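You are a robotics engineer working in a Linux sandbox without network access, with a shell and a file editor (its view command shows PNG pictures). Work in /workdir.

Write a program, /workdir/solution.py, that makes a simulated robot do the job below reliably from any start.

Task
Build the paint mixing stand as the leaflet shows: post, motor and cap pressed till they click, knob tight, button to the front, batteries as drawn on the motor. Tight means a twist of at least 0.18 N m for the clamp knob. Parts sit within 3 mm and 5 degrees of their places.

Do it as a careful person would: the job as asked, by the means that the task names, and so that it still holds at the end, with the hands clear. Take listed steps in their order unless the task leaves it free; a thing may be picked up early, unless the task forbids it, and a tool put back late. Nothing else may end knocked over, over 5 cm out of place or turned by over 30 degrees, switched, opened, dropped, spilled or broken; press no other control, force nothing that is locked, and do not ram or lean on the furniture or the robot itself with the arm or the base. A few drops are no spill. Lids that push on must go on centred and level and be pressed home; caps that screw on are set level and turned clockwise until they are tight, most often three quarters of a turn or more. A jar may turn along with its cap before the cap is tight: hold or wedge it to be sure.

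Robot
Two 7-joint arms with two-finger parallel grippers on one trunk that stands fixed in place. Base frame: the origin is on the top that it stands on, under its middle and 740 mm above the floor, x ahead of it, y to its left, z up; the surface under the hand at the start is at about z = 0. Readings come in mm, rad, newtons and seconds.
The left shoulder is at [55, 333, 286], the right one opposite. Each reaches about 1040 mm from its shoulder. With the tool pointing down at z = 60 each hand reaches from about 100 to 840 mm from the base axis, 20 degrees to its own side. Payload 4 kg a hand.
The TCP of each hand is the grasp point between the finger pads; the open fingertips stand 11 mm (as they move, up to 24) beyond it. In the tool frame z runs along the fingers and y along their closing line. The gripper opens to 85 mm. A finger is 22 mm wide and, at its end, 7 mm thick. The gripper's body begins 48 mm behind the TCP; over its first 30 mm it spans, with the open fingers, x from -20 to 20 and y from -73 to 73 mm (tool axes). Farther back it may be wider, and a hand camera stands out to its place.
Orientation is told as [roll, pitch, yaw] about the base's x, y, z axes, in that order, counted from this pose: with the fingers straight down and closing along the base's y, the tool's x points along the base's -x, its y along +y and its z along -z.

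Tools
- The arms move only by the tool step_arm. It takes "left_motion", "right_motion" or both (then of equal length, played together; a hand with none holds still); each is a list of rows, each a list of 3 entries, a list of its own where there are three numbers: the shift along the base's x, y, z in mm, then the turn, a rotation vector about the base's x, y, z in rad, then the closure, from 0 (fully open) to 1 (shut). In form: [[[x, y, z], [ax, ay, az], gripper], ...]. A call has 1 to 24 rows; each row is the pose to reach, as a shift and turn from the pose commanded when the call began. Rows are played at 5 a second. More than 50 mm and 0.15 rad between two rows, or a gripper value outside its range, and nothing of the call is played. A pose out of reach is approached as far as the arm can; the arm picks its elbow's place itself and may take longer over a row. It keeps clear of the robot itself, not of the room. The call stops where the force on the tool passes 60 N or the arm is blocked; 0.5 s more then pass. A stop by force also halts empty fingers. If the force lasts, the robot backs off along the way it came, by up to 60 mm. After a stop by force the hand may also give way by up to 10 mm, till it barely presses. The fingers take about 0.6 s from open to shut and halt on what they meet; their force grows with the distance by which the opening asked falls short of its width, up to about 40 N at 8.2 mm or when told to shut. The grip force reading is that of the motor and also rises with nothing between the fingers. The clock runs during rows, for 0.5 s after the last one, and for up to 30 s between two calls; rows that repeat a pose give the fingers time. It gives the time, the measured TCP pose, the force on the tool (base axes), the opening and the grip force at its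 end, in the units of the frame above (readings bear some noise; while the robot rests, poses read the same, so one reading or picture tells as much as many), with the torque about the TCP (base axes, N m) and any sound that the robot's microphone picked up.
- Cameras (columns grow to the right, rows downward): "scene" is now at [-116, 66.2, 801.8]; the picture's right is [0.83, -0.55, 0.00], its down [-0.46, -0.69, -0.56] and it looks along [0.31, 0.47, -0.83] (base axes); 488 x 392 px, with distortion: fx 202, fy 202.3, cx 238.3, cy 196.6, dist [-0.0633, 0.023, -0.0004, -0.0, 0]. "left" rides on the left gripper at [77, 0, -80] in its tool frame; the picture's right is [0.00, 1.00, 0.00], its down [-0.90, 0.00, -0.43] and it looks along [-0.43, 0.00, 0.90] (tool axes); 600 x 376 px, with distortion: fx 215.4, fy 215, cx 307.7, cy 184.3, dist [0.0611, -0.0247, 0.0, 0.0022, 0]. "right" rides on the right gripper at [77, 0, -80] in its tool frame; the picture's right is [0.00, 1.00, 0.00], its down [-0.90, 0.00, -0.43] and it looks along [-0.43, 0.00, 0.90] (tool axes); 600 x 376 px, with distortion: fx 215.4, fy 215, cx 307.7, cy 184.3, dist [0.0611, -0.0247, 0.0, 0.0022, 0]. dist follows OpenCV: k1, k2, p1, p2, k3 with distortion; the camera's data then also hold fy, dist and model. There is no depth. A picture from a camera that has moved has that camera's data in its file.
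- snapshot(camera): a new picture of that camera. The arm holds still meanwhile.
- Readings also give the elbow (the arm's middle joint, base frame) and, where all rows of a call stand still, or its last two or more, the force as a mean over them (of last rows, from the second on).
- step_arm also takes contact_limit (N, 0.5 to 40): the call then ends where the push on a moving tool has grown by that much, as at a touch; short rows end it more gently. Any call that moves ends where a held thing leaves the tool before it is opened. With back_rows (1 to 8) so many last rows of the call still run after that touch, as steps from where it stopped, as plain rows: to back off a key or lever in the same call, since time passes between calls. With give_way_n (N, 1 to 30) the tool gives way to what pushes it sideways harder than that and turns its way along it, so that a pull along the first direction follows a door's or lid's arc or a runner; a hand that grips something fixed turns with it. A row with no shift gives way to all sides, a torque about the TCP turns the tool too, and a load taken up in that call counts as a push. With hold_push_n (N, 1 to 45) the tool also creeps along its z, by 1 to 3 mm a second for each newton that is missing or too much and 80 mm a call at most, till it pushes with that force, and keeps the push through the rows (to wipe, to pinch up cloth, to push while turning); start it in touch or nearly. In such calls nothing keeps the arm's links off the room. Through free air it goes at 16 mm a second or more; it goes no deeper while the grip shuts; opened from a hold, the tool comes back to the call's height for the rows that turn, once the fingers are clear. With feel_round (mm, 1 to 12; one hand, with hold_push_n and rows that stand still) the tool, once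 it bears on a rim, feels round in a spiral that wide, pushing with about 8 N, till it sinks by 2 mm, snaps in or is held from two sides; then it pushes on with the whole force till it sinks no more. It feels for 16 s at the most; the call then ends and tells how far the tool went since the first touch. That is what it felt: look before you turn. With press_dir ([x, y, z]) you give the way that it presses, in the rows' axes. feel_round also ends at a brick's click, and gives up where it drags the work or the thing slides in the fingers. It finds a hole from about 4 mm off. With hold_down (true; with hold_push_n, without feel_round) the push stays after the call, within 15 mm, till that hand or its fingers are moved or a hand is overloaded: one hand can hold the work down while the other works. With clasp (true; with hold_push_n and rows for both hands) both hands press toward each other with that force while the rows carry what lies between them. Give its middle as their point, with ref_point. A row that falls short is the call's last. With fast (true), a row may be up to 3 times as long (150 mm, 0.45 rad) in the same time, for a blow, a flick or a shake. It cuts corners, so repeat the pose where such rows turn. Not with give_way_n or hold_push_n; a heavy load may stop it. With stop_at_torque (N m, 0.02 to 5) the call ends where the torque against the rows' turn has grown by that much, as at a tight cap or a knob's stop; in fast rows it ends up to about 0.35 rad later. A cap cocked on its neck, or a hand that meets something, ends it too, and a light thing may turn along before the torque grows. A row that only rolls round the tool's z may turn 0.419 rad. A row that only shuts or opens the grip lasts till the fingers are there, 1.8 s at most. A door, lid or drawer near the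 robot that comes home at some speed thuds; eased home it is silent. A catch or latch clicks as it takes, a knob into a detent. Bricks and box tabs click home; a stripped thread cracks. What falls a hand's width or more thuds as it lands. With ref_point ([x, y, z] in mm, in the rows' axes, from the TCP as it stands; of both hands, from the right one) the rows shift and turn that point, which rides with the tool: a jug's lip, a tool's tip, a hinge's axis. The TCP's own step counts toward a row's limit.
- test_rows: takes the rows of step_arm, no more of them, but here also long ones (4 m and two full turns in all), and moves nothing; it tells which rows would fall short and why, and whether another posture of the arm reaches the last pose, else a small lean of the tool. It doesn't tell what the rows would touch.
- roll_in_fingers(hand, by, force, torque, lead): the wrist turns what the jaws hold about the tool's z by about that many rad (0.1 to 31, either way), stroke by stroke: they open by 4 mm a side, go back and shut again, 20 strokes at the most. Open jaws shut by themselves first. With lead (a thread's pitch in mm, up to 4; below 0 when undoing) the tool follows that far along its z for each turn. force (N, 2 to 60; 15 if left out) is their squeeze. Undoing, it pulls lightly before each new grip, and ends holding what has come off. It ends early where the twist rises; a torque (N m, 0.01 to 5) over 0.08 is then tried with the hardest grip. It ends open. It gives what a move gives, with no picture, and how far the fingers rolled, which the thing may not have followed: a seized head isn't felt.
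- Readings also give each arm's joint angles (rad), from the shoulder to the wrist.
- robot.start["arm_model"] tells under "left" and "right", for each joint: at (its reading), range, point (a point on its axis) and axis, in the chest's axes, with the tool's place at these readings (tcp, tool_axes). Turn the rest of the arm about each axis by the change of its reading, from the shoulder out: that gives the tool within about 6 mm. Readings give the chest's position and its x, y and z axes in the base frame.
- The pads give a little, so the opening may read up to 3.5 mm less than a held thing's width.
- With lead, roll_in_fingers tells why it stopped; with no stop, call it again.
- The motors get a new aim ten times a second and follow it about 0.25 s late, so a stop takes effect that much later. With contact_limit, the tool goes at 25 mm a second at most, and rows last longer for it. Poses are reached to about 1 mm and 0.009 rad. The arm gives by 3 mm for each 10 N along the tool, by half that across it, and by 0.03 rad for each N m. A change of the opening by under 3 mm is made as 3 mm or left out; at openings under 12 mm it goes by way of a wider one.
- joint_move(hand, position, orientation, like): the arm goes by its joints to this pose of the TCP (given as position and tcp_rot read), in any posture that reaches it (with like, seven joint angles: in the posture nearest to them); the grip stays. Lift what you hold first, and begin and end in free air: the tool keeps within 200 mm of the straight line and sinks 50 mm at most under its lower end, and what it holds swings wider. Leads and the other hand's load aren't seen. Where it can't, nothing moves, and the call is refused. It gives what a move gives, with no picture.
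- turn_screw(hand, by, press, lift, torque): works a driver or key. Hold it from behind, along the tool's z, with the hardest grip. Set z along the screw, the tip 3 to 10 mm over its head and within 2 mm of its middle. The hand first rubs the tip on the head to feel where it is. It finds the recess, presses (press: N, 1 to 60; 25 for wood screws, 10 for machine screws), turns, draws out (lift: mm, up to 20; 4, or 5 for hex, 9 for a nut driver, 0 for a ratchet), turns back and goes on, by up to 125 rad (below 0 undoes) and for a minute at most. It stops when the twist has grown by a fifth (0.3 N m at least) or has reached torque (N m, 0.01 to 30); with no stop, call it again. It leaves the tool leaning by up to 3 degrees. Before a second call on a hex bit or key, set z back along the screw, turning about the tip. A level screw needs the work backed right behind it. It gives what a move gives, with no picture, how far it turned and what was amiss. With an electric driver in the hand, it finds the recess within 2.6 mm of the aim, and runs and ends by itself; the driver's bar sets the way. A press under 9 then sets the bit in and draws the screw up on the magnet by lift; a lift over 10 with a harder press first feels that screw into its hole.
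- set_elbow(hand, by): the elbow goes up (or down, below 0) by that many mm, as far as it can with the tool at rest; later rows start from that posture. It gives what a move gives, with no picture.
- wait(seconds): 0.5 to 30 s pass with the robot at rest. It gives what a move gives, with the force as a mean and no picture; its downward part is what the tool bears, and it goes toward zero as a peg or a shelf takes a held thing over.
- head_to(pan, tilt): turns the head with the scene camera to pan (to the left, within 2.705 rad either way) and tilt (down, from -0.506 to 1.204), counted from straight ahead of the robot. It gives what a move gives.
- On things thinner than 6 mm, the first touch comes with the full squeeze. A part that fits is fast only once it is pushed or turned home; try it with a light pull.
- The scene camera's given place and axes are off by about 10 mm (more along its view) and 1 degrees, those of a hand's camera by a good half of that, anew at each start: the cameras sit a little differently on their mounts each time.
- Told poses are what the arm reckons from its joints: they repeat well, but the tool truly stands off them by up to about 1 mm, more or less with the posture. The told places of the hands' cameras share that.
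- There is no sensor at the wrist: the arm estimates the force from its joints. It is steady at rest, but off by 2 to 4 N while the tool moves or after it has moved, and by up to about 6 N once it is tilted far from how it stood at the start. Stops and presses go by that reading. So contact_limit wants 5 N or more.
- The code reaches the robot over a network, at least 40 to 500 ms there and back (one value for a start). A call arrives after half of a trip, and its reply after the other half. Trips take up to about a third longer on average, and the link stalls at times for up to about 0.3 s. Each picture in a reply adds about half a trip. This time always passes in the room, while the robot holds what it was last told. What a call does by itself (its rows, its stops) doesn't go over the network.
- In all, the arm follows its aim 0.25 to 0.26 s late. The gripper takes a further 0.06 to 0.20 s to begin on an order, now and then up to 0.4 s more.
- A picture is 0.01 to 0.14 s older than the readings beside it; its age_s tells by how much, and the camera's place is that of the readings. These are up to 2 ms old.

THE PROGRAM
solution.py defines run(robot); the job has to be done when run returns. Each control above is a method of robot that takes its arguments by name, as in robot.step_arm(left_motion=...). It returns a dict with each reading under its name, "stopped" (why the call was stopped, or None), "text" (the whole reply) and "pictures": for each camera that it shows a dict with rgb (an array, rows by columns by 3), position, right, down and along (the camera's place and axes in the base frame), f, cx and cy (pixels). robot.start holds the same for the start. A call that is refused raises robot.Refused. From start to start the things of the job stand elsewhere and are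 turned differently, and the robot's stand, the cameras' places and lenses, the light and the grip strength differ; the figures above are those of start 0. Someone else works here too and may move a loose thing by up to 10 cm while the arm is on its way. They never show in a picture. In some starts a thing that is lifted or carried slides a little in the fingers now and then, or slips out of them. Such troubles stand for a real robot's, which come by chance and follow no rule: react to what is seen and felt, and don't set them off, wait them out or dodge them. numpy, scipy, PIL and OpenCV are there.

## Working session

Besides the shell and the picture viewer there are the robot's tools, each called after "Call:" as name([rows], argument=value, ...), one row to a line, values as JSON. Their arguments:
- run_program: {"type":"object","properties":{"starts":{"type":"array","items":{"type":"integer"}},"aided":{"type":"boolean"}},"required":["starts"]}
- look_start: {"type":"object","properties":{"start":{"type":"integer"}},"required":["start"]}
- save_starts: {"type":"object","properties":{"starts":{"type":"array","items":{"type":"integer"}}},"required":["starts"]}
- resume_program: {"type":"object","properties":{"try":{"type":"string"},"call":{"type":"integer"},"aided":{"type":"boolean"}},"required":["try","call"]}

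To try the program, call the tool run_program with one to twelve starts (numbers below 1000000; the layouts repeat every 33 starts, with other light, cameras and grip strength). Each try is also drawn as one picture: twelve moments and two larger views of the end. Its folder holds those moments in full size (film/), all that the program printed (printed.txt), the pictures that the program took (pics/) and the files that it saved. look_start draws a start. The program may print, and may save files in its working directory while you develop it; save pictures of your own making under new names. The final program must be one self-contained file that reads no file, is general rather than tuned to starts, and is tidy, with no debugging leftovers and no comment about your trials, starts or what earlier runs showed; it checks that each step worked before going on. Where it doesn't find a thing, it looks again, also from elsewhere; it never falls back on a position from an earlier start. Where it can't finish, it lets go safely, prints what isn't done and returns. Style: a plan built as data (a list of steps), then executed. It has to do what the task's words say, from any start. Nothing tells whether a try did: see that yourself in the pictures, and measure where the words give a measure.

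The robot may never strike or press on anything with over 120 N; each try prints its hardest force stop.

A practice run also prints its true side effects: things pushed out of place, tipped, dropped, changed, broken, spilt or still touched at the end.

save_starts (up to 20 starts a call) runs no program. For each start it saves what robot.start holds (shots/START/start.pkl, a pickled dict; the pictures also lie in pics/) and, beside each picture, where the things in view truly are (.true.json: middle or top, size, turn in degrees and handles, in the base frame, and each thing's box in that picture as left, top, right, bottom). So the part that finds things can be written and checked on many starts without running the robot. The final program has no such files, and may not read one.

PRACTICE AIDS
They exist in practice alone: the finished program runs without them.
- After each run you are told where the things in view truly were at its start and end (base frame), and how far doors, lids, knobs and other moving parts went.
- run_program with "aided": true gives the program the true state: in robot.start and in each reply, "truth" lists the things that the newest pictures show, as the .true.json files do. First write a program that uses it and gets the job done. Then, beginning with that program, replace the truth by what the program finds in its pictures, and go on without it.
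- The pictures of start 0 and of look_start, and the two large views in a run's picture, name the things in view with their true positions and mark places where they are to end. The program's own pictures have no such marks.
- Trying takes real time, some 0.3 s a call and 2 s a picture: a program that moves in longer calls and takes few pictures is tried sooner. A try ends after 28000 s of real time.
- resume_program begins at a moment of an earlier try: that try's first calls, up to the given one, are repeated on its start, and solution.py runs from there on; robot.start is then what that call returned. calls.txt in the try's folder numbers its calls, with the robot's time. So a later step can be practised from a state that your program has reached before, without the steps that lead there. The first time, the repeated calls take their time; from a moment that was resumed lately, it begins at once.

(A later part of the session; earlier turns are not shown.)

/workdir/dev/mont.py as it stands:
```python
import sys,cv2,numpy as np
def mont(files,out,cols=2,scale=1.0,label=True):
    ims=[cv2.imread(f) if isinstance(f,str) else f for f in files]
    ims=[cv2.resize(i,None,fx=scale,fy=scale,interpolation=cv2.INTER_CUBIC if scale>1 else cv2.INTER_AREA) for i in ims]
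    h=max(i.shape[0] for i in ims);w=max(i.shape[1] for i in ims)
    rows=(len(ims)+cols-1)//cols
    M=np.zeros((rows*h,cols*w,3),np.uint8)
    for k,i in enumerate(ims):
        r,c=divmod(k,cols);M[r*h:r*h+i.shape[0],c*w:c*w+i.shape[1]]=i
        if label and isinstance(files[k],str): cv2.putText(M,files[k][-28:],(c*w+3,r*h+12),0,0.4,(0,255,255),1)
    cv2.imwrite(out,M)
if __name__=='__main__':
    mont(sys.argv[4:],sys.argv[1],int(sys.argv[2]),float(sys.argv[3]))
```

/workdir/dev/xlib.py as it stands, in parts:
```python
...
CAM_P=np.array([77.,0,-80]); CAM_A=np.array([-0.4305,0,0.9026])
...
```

View /workdir/dev/m2.png

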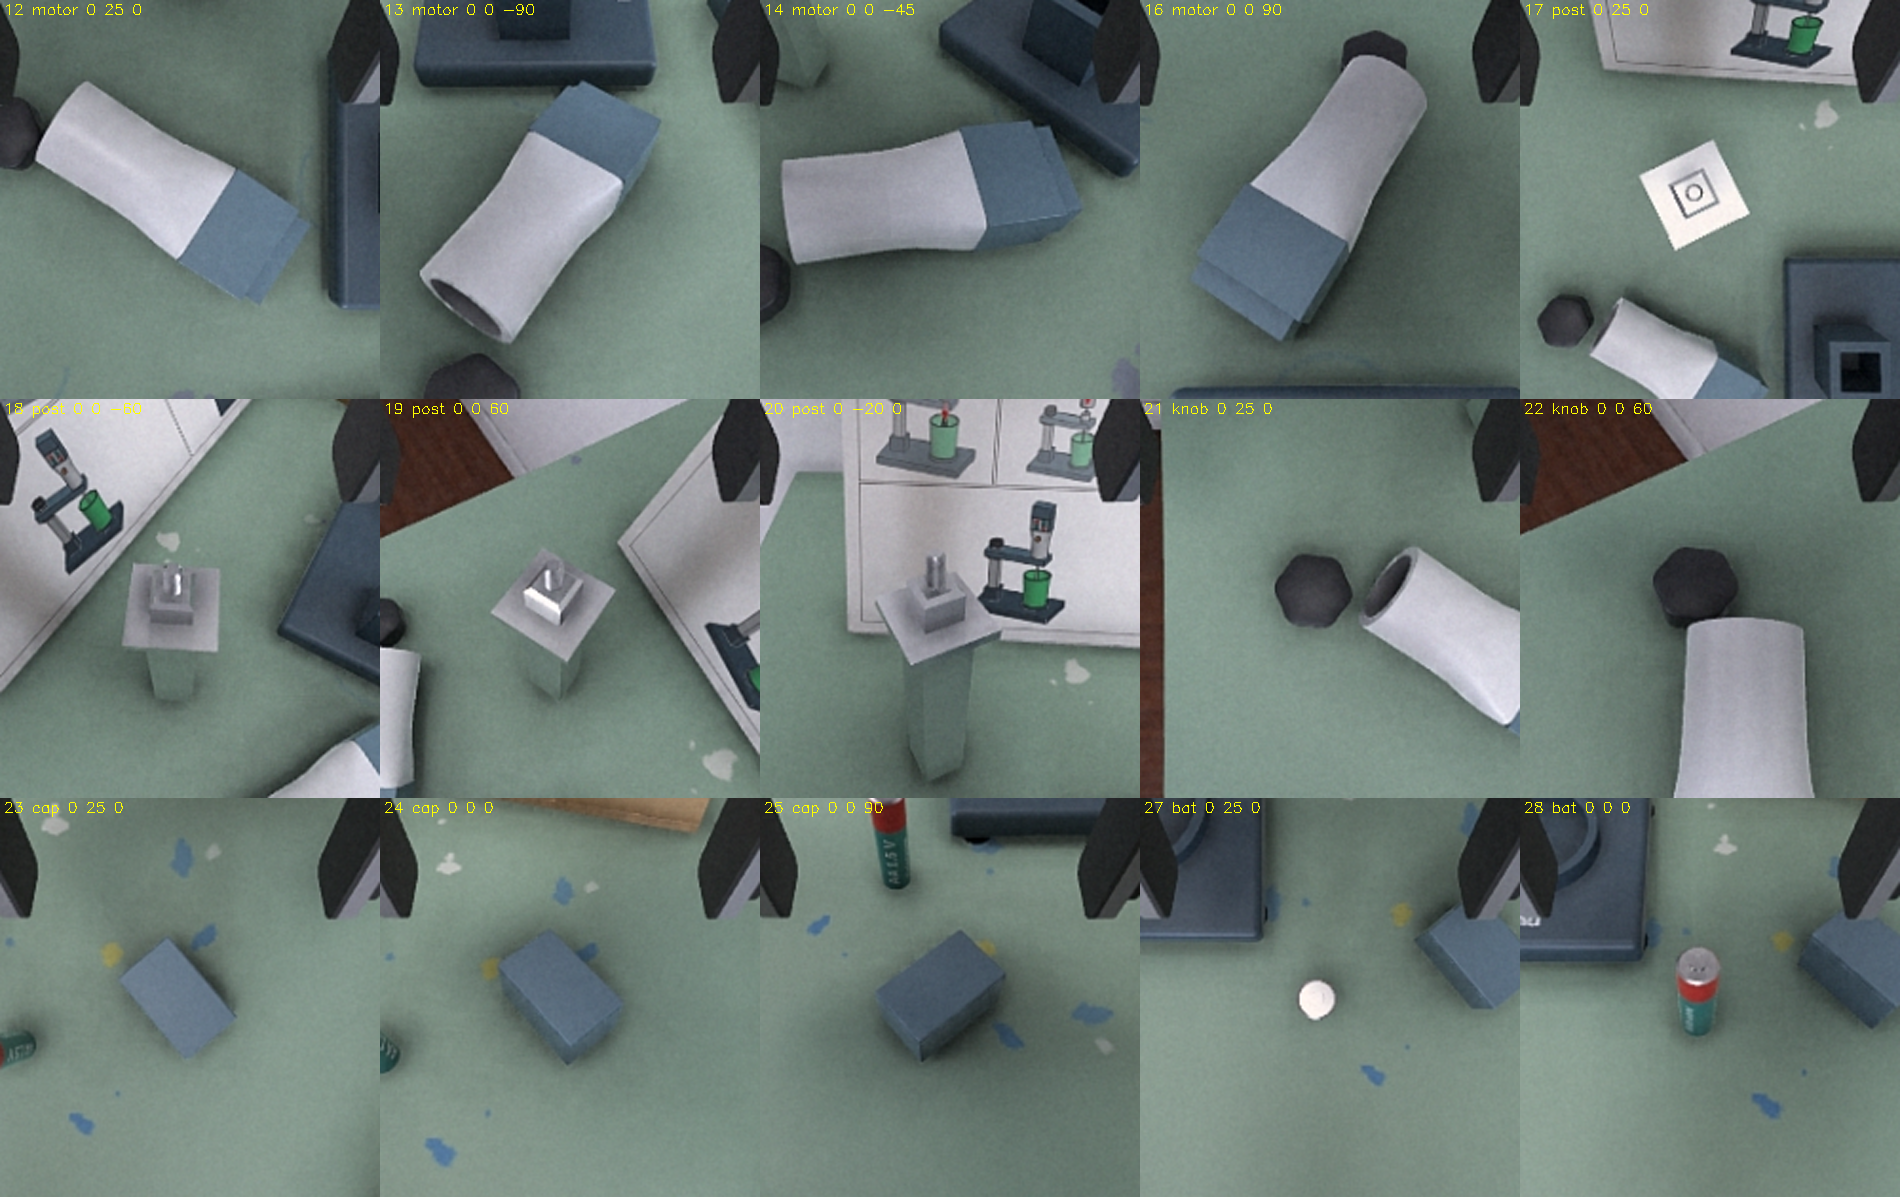

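View /workdir/dev/m.png

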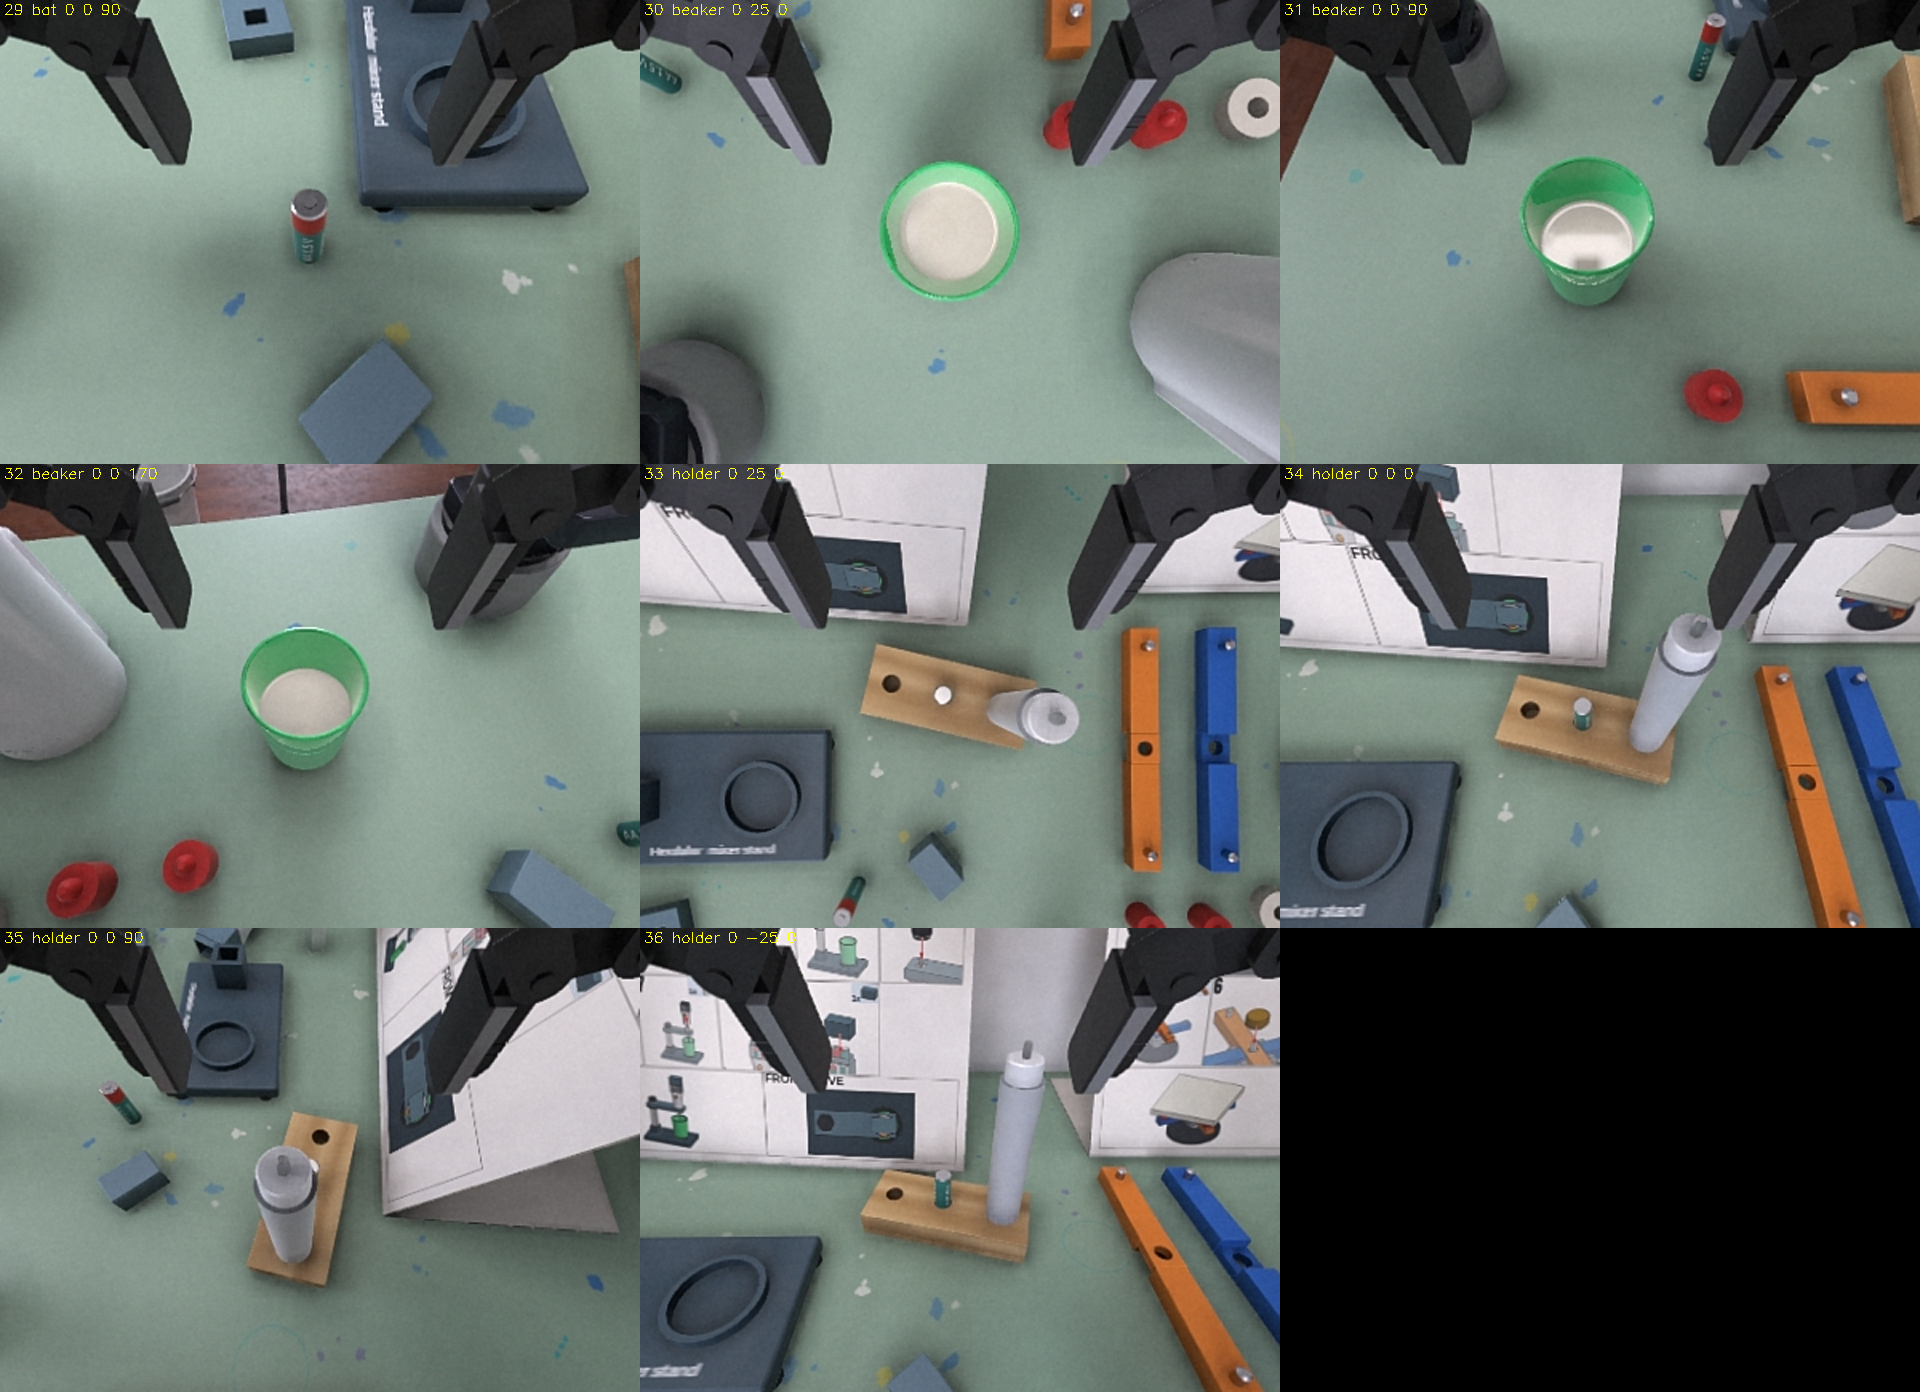

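```bash
cd /workdir; python3 - <<'E'
import pickle,numpy as np,sys
sys.path.insert(0,'dev')
from xlib import *
np.set_printoptions(suppress=True,linewidth=200)
S=pickle.load(open('runs/004_start1/shots.pkl','rb'))
for s in S:
    Rc=np.array([s['right'],s['down'],s['along']]).T
    M=s['R'].T@Rc
    N=np.array([[0,1,0],[-0.9026,0,-0.4305],[-0.4305,0,0.9026]]).T
    print(s['hand'],s['tag'].ljust(20),np.round(s['R'].T@(s['position']-s['tcp']),2),np.round(Rot.from_matrix(M@N.T).as_rotvec()*1000,1),s['age_s'])
E
python3 dev/mont.py dev/m.png 6 0.62 shots/{0..32}/pics/000_scene.png
```

```text
left base 0 0 0           [ 77.1  -0.2 -80.9] [ 3.2 -0.1 -1.3] 0.032
left base 0 25 0          [ 77.76   0.15 -80.71] [ 3.4 -0.9  0.1] 0.033
left base 0 0 90          [ 76.64   0.19 -80.57] [ 1.3  2.9 -1. ] 0.048
left base 0 0 -90         [ 77.21  -0.09 -81.02] [-0.5 -3.4 -1.6] 0.03
left base 0 -20 0         [ 76.24   0.17 -81.17] [ 3.9 -0.2 -2.8] 0.028
left base 0 0 45          [ 76.43  -0.04 -80.85] [ 1.6  0.9 -0.9] 0.05
left base 0 0 -45         [ 77.    -0.04 -81.4 ] [ 2.6 -3.3 -0.8] 0.031
left arm 0 0 0            [ 76.8   -0.22 -80.73] [ 2.  -0.8 -1.3] 0.056
left arm 0 25 0           [ 76.94   0.08 -80.57] [ 3.3 -1.4  0.4] 0.054
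left arm 0 0 -90          [ 76.61   0.21 -81.22] [ 0.3 -1.9 -1.5] 0.047
left arm 0 0 -135         [ 76.79   0.01 -81.  ] [-3.4 -1.4  0.7] 0.042
left arm 0 0 90           [ 76.9    0.16 -80.79] [ 1.   3.  -0.5] 0.053
left motor 0 25 0         [ 77.26   0.17 -81.01] [ 3.4 -1.6 -0.3] 0.035
left motor 0 0 -90        [ 77.6    0.18 -80.8 ] [-1.  -3.8 -0.9] 0.038
left motor 0 0 -45        [ 77.2    0.01 -81.15] [ 0.1 -1.2  0.3] 0.052
left motor 0 0 45         [ 77.02  -0.08 -81.05] [2.9 0.6 0.1] 0.033
left motor 0 0 90         [ 76.8    0.39 -81.2 ] [ 1.9  2.7 -1.2] 0.043
left post 0 25 0          [ 77.49   0.16 -80.84] [ 4.4 -0.4 -0.9] 0.055
left post 0 0 -60         [ 77.22   0.21 -81.13] [ 2.2 -3.2 -0.2] 0.041
left post 0 0 60          [ 76.84   0.38 -81.22] [ 2.1  2.5 -1.1] 0.043
left post 0 -20 0         [ 76.44   0.34 -80.92] [ 2.1  0.7 -2.1] 0.044
left knob 0 25 0          [ 76.95   0.09 -80.97] [2.3 0.2 0.3] 0.038
left knob 0 0 60          [ 76.94  -0.15 -80.45] [ 3.2 -0.1 -1.4] 0.026
right cap 0 25 0           [ 77.18   0.22 -78.95] [ 2.3 -2.  -0.4] 0.025
right cap 0 0 0            [ 77.2   0.1 -79.3] [-0.   0.2 -1. ] 0.026
right cap 0 0 90           [ 76.6   -0.08 -79.32] [ 1.5  2.1 -0.3] 0.056
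right cap 0 0 45           [ 77.29   0.4  -79.2 ] [ 1.6  1.3 -0.8] 0.056
right bat 0 25 0           [ 76.88   0.01 -79.32] [ 1.2 -0.2 -0.2] 0.035
right bat 0 0 0            [ 77.49  -0.3  -78.51] [ 2.1  0.6 -1.2] 0.026
right bat 0 0 90           [ 76.92   0.25 -79.29] [ 0.8  1.3 -0.5] 0.046
right beaker 0 25 0        [ 77.2   -0.19 -79.4 ] [ 1.  -3.6  1.1] 0.037
right beaker 0 0 90        [ 76.7    0.33 -78.92] [-0.3  2.3 -1. ] 0.044
right beaker 0 0 170       [ 76.78   0.07 -78.9 ] [-2.1 -0.5 -0.3] 0.053
right holder 0 25 0        [ 77.07   0.22 -78.76] [ 3.9 -0.1  0.9] 0.047
right holder 0 0 0         [ 77.24   0.2  -79.06] [ 2.5  1.  -1. ] 0.043
right holder 0 0 90        [ 76.61   0.21 -78.88] [-0.4  2.5 -0.8] 0.052
right holder 0 -25 0       [ 77.65   0.21 -78.98] [ 2.7 -0.2 -0.9] 0.054
```

View /workdir/dev/m.png

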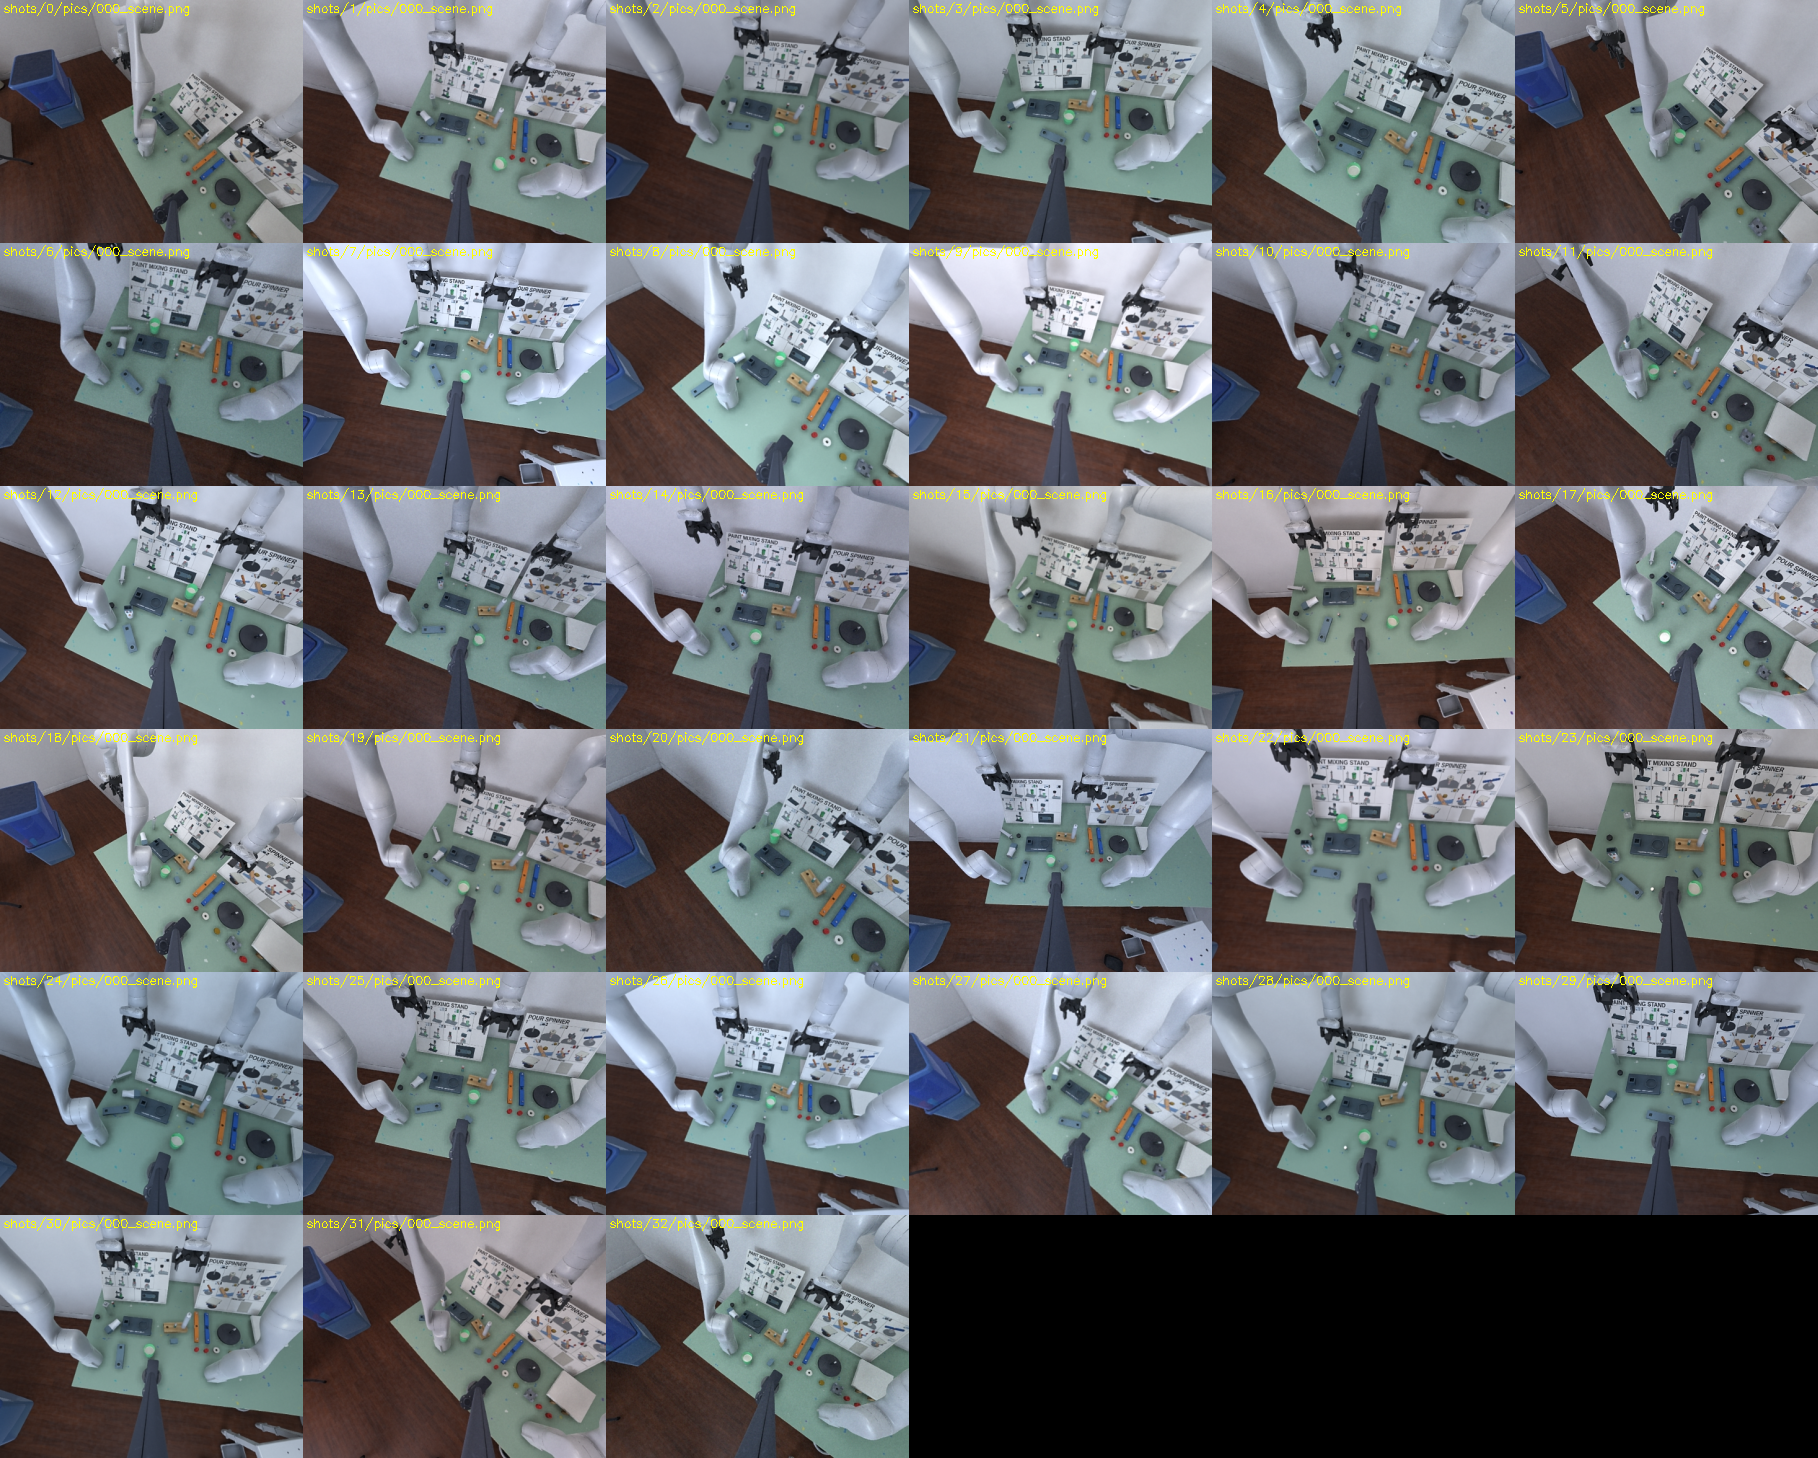

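```bash
cd /workdir; cat > dev/ba.py <<'E'
import pickle,numpy as np,sys,cv2
sys.path.insert(0,'dev')
from xlib import *
from scipy.optimize import least_squares
from scipy.sparse import lil_matrix
np.set_printoptions(suppress=True,linewidth=200,precision=3)
NC=np.array([[0,1,0],[-0.9026,0,-0.4305],[-0.4305,0,0.9026]]).T
u,_,vt=np.linalg.svd(NC);NC=u@vt
def orth(M):
    u,_,vt=np.linalg.svd(M);return u@vt
def K(s): return np.array([[s['f'],0,s['cx']],[0,s['fy'],s['cy']],[0,0,1]])
def campose(s,mode):
    if mode=='cam': return orth(np.array([s['right'],s['down'],s['along']]).T),np.array(s['position'],float)
    return s['R']@NC,s['tcp']+s['R']@CAM_P
def tracks(S):
    sift=cv2.SIFT_create(contrastThreshold=0.012,enable_precise_upscale=True)
    F=[]
    for s in S:
        g=cv2.cvtColor(s['rgb'],cv2.COLOR_RGB2GRAY)
        m=np.full(g.shape,255,np.uint8); m[290:]=0
        dark=cv2.dilate((g<50).astype(np.uint8),np.ones((9,9)))>0
        m[215:][dark[215:]]=0
        k,d=sift.detectAndCompute(g,m)
        uv=np.array([p.pt for p in k])
        n=cv2.undistortPoints(uv[:,None],K(s),np.array(s['dist'],float))[:,0]
        F.append((n,d))
    par={}
    def find(a):
        while par.setdefault(a,a)!=a: a=par[a]
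        return a
    bf=cv2.BFMatcher()
    for i in range(len(S)):
        for j in range(i):
            Ri,pi=campose(S[i],'cam');Rj,pj=campose(S[j],'cam')
            ms=[m for m,n in bf.knnMatch(F[i][1],F[j][1],k=2) if m.distance<0.7*n.distance]
            for m in ms:
                a=Ri@np.r_[F[i][0][m.queryIdx],1];b=Rj@np.r_[F[j][0][m.trainIdx],1]
                t=np.linalg.lstsq(np.c_[a,-b],pj-pi,rcond=None)[0]
                if min(t)<60 or max(t)>700: continue
                if np.linalg.norm(pi+a*t[0]-pj-b*t[1])>18: continue
                par[find((i,m.queryIdx))]=find((j,m.trainIdx))
    G={}
    for a in list(par): G.setdefault(find(a),[]).append(a)
    out=[]
    for g in G.values():
        if len(g)<3 or len({a[0] for a in g})<len(g): continue
        out.append([(i,F[i][0][k]) for i,k in g])
    return out
def solve(S,T,mode,sp=0.5,sr=0.002,verbose=True):
    hands=sorted({s['hand'] for s in S})
    P=[campose(s,mode) for s in S]
    R0s=np.array([p[0] for p in P]);p0s=np.array([p[1] for p in P]);hi=np.array([hands.index(s['hand']) for s in S])
    X=[]
    for t in T:
        A=np.zeros((3,3));b=np.zeros(3)
        for i,n in t:
            d=R0s[i]@np.r_[n,1];d/=np.linalg.norm(d);M=np.eye(3)-np.outer(d,d);A+=M;b+=M@p0s[i]
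        X.append(np.linalg.solve(A+1e-6*np.eye(3),b))
    X=np.array(X)
    vi=np.array([i for t in T for i,n in t]);pi=np.array([k for k,t in enumerate(T) for _ in t]);ob=np.array([n for t in T for i,n in t])
    nh=len(hands)*6;nv=len(S)*6
    def cams(x):
        h=x[:nh].reshape(-1,6)[hi]+x[nh:nh+nv].reshape(-1,6)
        return R0s@Rot.from_rotvec(h[:,3:]/100).as_matrix(),p0s+np.einsum('nij,nj->ni',R0s,h[:,:3])
    def res(x):
        R,p=cams(x);Xs=x[nh+nv:].reshape(-1,3)
        c=np.einsum('nji,nj->ni',R[vi],Xs[pi]-p[vi])
        r=(c[:,:2]/c[:,2:]-ob)*215/0.3
        return np.r_[r.ravel(),(x[nh:nh+nv].reshape(-1,6)/np.r_[[sp]*3,[sr*100]*3]).ravel()]
    x=np.r_[np.zeros(nh+nv),X.ravel()]
    import scipy.sparse as sps, scipy.sparse.linalg as spl
    n=len(vi)
    for it in range(25):
        r=res(x);e=np.hypot(r[:2*n:2],r[1:2*n:2]);c=max(2.0,30*0.7**it)
        w=np.r_[np.repeat(1/(1+(e/c)**2),2),np.ones(nv)]
        rows=[];cols=[];vals=[]
        for k in range(6):
            d=np.zeros_like(x);d[nh+k:nh+nv:6]=1e-4;dr=(res(x+d)-r)/1e-4
            rows+=[np.arange(2*n)]*2+[2*n+np.arange(k,nv,6)];cols+=[np.repeat(nh+vi*6+k,2),np.repeat(hi[vi]*6+k,2),nh+np.arange(k,nv,6)];vals+=[dr[:2*n]]*2+[dr[2*n+k::6]]
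        for k in range(3):
            d=np.zeros_like(x);d[nh+nv+k::3]=1e-4;dr=(res(x+d)-r)/1e-4
            rows+=[np.arange(2*n)];cols+=[np.repeat(nh+nv+pi*3+k,2)];vals+=[dr[:2*n]]
        J=sps.csr_matrix((np.concatenate(vals),(np.concatenate(rows),np.concatenate(cols))),shape=(len(r),len(x)))
        H=(J.T@sps.diags(w)@J+1e-3*sps.eye(len(x))).tocsc()
        x=x-spl.spsolve(H,J.T@(w*r))
    R,p=cams(x)
    if verbose:
        print(mode,'tracks',len(T),'obs',n,'median px',np.median(e)*0.3,'inl',np.mean(e<3))
        print(hands,x[:nh].reshape(-1,6))
        v=x[nh:nh+nv].reshape(-1,6);print('view corr rms',v.std(0))
        Z=x[nh+nv:].reshape(-1,3)[:,2];print('table z',np.median(Z[abs(Z)<4]),np.sum(abs(Z)<4))
    return R,p,x[:nh].reshape(-1,6),x[nh:nh+nv].reshape(-1,6),x[nh+nv:].reshape(-1,3)
if __name__=='__main__':
    S=[]
    for r in sys.argv[1:]: S+=pickle.load(open(r+'/shots.pkl','rb'))
    T=tracks(S)
    for mode in('tcp','cam'):
        R,p,h,v,X=solve(S,T,mode)
    for s,a,b,c in zip(S,R,p,v): s['Rc']=a;s['pc']=b;print(s['tag'].ljust(20),np.r_[a@c[:3],a@c[3:]*10])
    pickle.dump(S,open('dev/ba_'+sys.argv[1].split('/')[1]+'.pkl','wb'))
E
time python3 dev/ba.py runs/004_start1 runs/003_start1
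```

```text
tcp tracks 710 obs 3136 median px 0.22022620053244854 inl 0.826530612244898
['left', 'right'] [[ 0.375 -1.546  4.917  0.246  0.342  0.581]
 [ 2.337 -0.416 -7.152 -0.069 -0.457  0.052]]
view corr rms [0.309 0.29  0.353 0.16  0.147 0.11 ]
table z -0.8768071993457713 84
cam tracks 710 obs 3136 median px 0.21887865386975144 inl 0.8258928571428571
['left', 'right'] [[ 0.171 -1.875  5.308  0.228  0.419  0.752]
 [ 2.274  0.374 -8.753 -0.056 -0.488  0.131]]
view corr rms [0.278 0.296 0.334 0.14  0.122 0.106]
table z -0.22815443382050177 83
base 0 0 0           [ 0.415  0.102  0.103 -1.777  0.794  1.065]
base 0 25 0          [ 0.799 -0.109  0.336  0.157 -1.788 -0.299]
base 0 0 90          [-0.097 -0.289  0.777 -0.299 -0.916 -0.08 ]
base 0 0 -90         [ 0.487 -0.403  0.281 -0.828 -0.257 -0.066]
base 0 -20 0         [-0.223 -0.169 -0.459  0.695  0.461  2.298]
base 0 0 45          [ 0.067 -0.064 -0.11   2.623  2.415  2.079]
base 0 0 -45         [ 0.055 -0.095 -0.501  0.734 -0.26   0.553]
arm 0 0 0            [-0.243  0.355  0.031  2.217 -0.012  1.72 ]
arm 0 25 0           [ 0.211  0.269 -0.371 -0.003 -0.128  0.131]
arm 0 0 -90          [-0.161  0.18  -0.436  0.629  1.183 -0.183]
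arm 0 0 -135         [-0.195  0.02  -0.527  0.601  0.896  0.547]
arm 0 0 90           [-0.436 -0.037 -0.676  1.759  1.052  0.14 ]
motor 0 25 0         [-0.001 -0.455 -0.322  0.566  0.466 -0.859]
motor 0 0 -90        [ 0.209  0.448  0.733  0.968 -0.123  2.544]
motor 0 0 -45        [-0.074 -0.038  0.199 -1.367  1.997 -2.857]
motor 0 0 45         [-0.223  0.13   0.149 -1.585  2.119  0.788]
motor 0 0 90         [-0.537 -0.573 -0.16  -1.986  0.864 -0.342]
post 0 25 0          [ 0.045  0.7   -0.183 -1.46  -0.224  1.103]
post 0 0 -60         [-0.275  0.032 -0.398 -1.456  1.607  2.701]
post 0 0 60          [ 0.167  0.092 -0.289 -2.519  1.726 -0.501]
post 0 -20 0         [-0.457 -0.17  -0.389 -0.312  2.673  0.508]
knob 0 25 0          [-0.175 -0.184 -0.419 -0.455 -1.058  0.035]
knob 0 0 60          [ 0.076 -0.224  0.14  -1.554  0.141  0.932]
cap 0 25 0           [-0.101  0.08   0.234  1.383  0.82  -0.411]
cap 0 0 0            [-0.33  -0.064  0.581  0.173  0.5   -1.125]
cap 0 0 90           [ 0.279 -0.102  0.158  0.056 -0.776 -0.418]
cap 0 0 45           [ 0.456 -0.144 -0.081 -0.448 -0.256  1.466]
bat 0 25 0           [-0.122  0.215  0.099  1.585  0.593  0.313]
bat 0 0 0            [-0.019  0.135 -0.139  1.225  0.749 -0.259]
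bat 0 0 90           [ 0.271 -0.011 -0.532  2.597 -1.114 -0.393]
beaker 0 25 0        [-0.413  0.203  0.019  0.773  1.47   1.215]
beaker 0 0 90        [-0.141  0.162  0.197  1.419 -0.204  0.845]
beaker 0 0 170       [ 0.093  0.294  0.224  1.992  0.736 -0.461]
holder 0 25 0        [-0.083  0.383  0.144  0.765 -0.539  0.518]
holder 0 0 0         [ 0.166 -0.144 -0.262  1.051  0.451  0.126]
holder 0 0 90        [ 0.24   0.221 -0.307  0.618 -0.668 -1.13 ]
holder 0 -25 0       [ 0.53   0.572  0.264  0.193  1.581 -2.175]
                     [ 0.257  0.146  0.11   2.998 -2.448 -0.264]
leaf205_240          [ 0.352  0.174 -0.05   0.665 -3.017 -1.419]
leaf205_115          [ 0.086 -0.268  0.465  0.748 -1.486 -0.707]
leaf205_-10          [ 0.006 -0.286  0.598  0.14   0.171 -1.533]
leaf135_240          [ 0.171 -0.098  0.393  0.674 -2.031 -1.062]
leaf135_115          [-0.164 -0.105  0.269 -0.1   -1.879 -1.014]
leaf135_-10          [-0.242 -0.294  0.425 -0.061 -0.412 -0.913]
leaf65_240           [-0.012  0.048 -0.225  0.424 -0.376 -1.202]
leaf65_115           [-0.379 -0.48  -0.191  0.464 -1.748  0.196]
leaf65_-10           [-0.336 -0.167  0.106 -0.12   0.862 -0.455]
real	0m14.730s
user	0m16.204s
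sys	0m1.000s
```

```bash
mkdir -p /workdir/src; cd /workdir; cat > src/a_geom.py <<'E'
import itertools
import math
from dataclasses import dataclass

import cv2
import numpy as np
from scipy import ndimage
from scipy.spatial.transform import Rotation

# ----------------------------------------------------------------------------
# Poses: 4 x 4 matrices, millimetres
# ----------------------------------------------------------------------------

X, Y, Z = np.eye(3)
TOOL_DOWN = np.diag([-1.0, 1.0, -1.0])


def unit(v):
    return v / np.maximum(np.linalg.norm(v, axis=-1, keepdims=True), 1e-12)


def pose(position=(0, 0, 0), axes=None):
    T = np.eye(4)
    T[:3, 3] = position
    if axes is not None:
        T[:3, :3] = axes
    return T


def shift(x=0.0, y=0.0, z=0.0):
    return pose((x, y, z))


def turn(axis, degrees):
    return pose(axes=cv2.Rodrigues(np.asarray(axis, float) * math.radians(degrees))[0])


def nudge(v):
    """The pose of a shift v[:3] and a rotation vector v[3:]."""
    return pose(v[:3], cv2.Rodrigues(np.asarray(v[3:], float))[0])


def inverse(T):
    return pose(-T[:3, :3].T @ T[:3, 3], T[:3, :3].T)


def apply(T, points):
    return np.asarray(points, float) @ T[:3, :3].T + T[:3, 3]


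def rotation_between(A, B):
    """The rotation vector, in base axes, that turns pose A into pose B."""
    return Rotation.from_matrix(B[:3, :3] @ A[:3, :3].T).as_rotvec()


def gap(A, B):
    """How far two poses are apart: (mm, degrees)."""
    return (float(np.linalg.norm(A[:3, 3] - B[:3, 3])),
            math.degrees(np.linalg.norm(rotation_between(A, B))))


def blend(A, B, t):
    return pose(A[:3, 3] + t * (B[:3, 3] - A[:3, 3]),
                cv2.Rodrigues(rotation_between(A, B) * t)[0] @ A[:3, :3])


def heading(T):
    return math.degrees(math.atan2(T[1, 0], T[0, 0]))


def lean(T):
    """Degrees between a pose's z axis and the vertical."""
    return math.degrees(math.acos(np.clip(T[2, 2], -1, 1)))


# ----------------------------------------------------------------------------
# Shapes: solids lofted through rings of points
# ----------------------------------------------------------------------------

def rectangle(sx, sy, z, x=0.0, y=0.0):
    return np.array([[x + a * sx / 2, y + b * sy / 2, z] for a, b in ((1, -1), (1, 1), (-1, 1), (-1, -1))])


def circle(diameter, z, x=0.0, y=0.0, sides=24):
    a = np.arange(sides) * 2 * math.pi / sides
    r = diameter / 2 * (2 / (1 + math.cos(math.pi / sides)) if sides > 8 else 1)
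    return np.c_[x + r * np.cos(a), y + r * np.sin(a), np.full(sides, float(z))]


class Shape:
    """Triangles with colours (to tell what hides what) and edges (to be matched to pictures)."""

    def __init__(self):
        self.triangles = np.zeros((0, 3, 3))
        self.colours = []
        self.ends = np.zeros((0, 2, 3))
        self.normals = np.zeros((0, 2, 3))
        self.sharp = np.zeros(0, bool)

    def add_edge(self, a, b, n1, n2, sharp):
        self.ends = np.concatenate([self.ends, [[a, b]]])
        self.normals = np.concatenate([self.normals, [[n1, n2]]])
        self.sharp = np.append(self.sharp, sharp)

    def add_face(self, corners, colour):
        fan = [[corners[0], corners[k], corners[k + 1]] for k in range(1, len(corners) - 1)]
        self.triangles = np.concatenate([self.triangles, fan])
        self.colours += [colour] * len(fan)

    def loft(self, rings, colour, bottom=True, top=True, plain=()):
        """Joins rings that run anticlockwise, outside first from the bottom up.

        The colour is one name or one for each band. Rings listed in plain carry no edges."""
        n, bands = len(rings[0]), len(rings) - 1
        colours = [colour] * bands if isinstance(colour, str) else colour
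        normals = []
        for low, high, paint in zip(rings, rings[1:], colours):
            low2, high2 = np.roll(low, -1, 0), np.roll(high, -1, 0)
            normals.append(unit(np.cross(high2 - low, high - low2)))
            for k in range(n):
                self.add_face([low[k], low2[k], high2[k], high[k]], paint)
                before, after = normals[-1][k - 1], normals[-1][k]
                if abs(high[k][2] - low[k][2]) > 1e-6:
                    self.add_edge(low[k], high[k], before, after, before @ after < 0.8)
        if bottom:
            self.add_face(rings[0][::-1], colours[0])
        if top:
            self.add_face(rings[-1], colours[-1])
        sides = [np.tile(-Z if bottom else Z, (n, 1))] + normals + [np.tile(Z, (n, 1))]
        paints = [colours[0]] + list(colours) + [colours[-1]]
        for j, ring in enumerate(rings):
            if j not in plain:
                for k in range(n):
                    n1, n2 = sides[j][k], sides[j + 1][k]
                    self.add_edge(ring[k], ring[(k + 1) % n], n1, n2, n1 @ n2 < 0.8 or paints[j] != paints[j + 1])
        return self

    def outline(self, ring, normal):
        """An edge drawn on a face: the rim of a hole or of a mark."""
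        for a, b in zip(ring, np.roll(ring, -1, 0)):
            self.add_edge(a, b, normal, normal, True)
        return self

    def join(self, other, T=np.eye(4)):
        self.triangles = np.concatenate([self.triangles, apply(T, other.triangles)])
        self.colours = self.colours + other.colours
        self.ends = np.concatenate([self.ends, apply(T, other.ends)])
        self.normals = np.concatenate([self.normals, other.normals @ T[:3, :3].T])
        self.sharp = np.concatenate([self.sharp, other.sharp])
        return self


def hidden(eye, points, triangles, margin=0.6):
    """Which points have one of the triangles between them and the eye."""
    if len(triangles) == 0 or len(points) == 0:
        return np.zeros(len(points), bool)
    corners = triangles - eye
    normal = np.cross(corners[:, 1] - corners[:, 0], corners[:, 2] - corners[:, 0])
    depth = np.einsum('ij,ij->i', normal, corners[:, 0])
    facing = depth < -1e-9
    corners, normal, depth = corners[facing], normal[facing], depth[facing]
    rays = points - eye
    reach = np.linalg.norm(rays, axis=1, keepdims=True)
    rays = rays / reach
    inside = (rays @ normal.T) * (reach - margin) < depth
    for k in range(3):
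        inside &= rays @ unit(np.cross(corners[:, k], corners[:, (k + 1) % 3])).T < 1e-7
    return inside.any(axis=1)
E
cat > dev/ortho.py <<'E'
import sys,pickle,cv2,numpy as np
sys.path[:0]=['dev','src']
from a_geom import *
from mont import mont
def proj(s,P):
    c=(P-s['pc'])@s['Rc'];x=c[...,0]/c[...,2];y=c[...,1]/c[...,2];r=x*x+y*y
    k1,k2,p1,p2,k3=s['dist'];f=1+k1*r+k2*r*r
    return np.stack([s['f']*(x*f+2*p1*x*y+p2*(r+2*x*x))+s['cx'],s['fy']*(y*f+p1*(r+2*y*y)+2*p2*x*y)+s['cy']],-1)
def ortho(s,T,xr,yr,k=8,gain=1.6,grid=10,label=''):
    xs=np.arange(xr[0]*k,xr[1]*k)/k;ys=np.arange(yr[1]*k,yr[0]*k,-1)/k
    gx,gy=np.meshgrid(xs,ys);uv=proj(s,apply(T,np.stack([gx,gy,0*gx],-1))).astype(np.float32)
    im=cv2.remap(s['rgb'][:,:,::-1].copy(),uv[...,0],uv[...,1],cv2.INTER_CUBIC)
    im=np.clip(255*(im/255.)**(1/gain),0,255).astype(np.uint8)
    for x in range(int(np.ceil(xr[0]/grid))*grid,xr[1],grid):
        for y in range(int(np.ceil(yr[0]/grid))*grid,yr[1],grid):
            cv2.circle(im,(int((x-xr[0])*k),int((yr[1]-y)*k)),1,(0,0,255),-1)
        cv2.putText(im,str(x),(int((x-xr[0])*k)-8,im.shape[0]-3),0,0.35,(0,255,255),1)
    for y in range(int(np.ceil(yr[0]/grid))*grid,yr[1],grid): cv2.putText(im,str(y),(0,int((yr[1]-y)*k)+4),0,0.35,(0,255,255),1)
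    cv2.putText(im,label,(30,12),0,0.45,(255,255,255),1)
    return im
E
python3 - <<'E'
import sys;sys.path[:0]=['dev','src']
from ortho import *
S=pickle.load(open('dev/ba_004_start1.pkl','rb'))
B=shift(295,124,0)@turn(Z,-90)
A=shift(168,220,0)@turn(Z,103)
mont([ortho(S[1],B@shift(z=18),(-100,100),(-62,62),4,label='base z18'),ortho(S[3],B@shift(z=18),(-100,100),(-62,62),4),ortho(S[1],B@shift(z=48),(-100,100),(-62,62),4,label='z48'),ortho(S[3],B@shift(z=48),(-100,100),(-62,62),4),ortho(S[8],A@shift(z=14),(-80,80),(-30,30),5,label='arm 14'),ortho(S[3],A@shift(z=14),(-80,80),(-30,30),5),ortho(S[8],A@shift(z=20),(-80,80),(-30,30),5,label='arm 20'),ortho(S[10],A@shift(z=20),(-80,80),(-30,30),5)],'dev/m.png',2)
E
```

```text
(no output)
```

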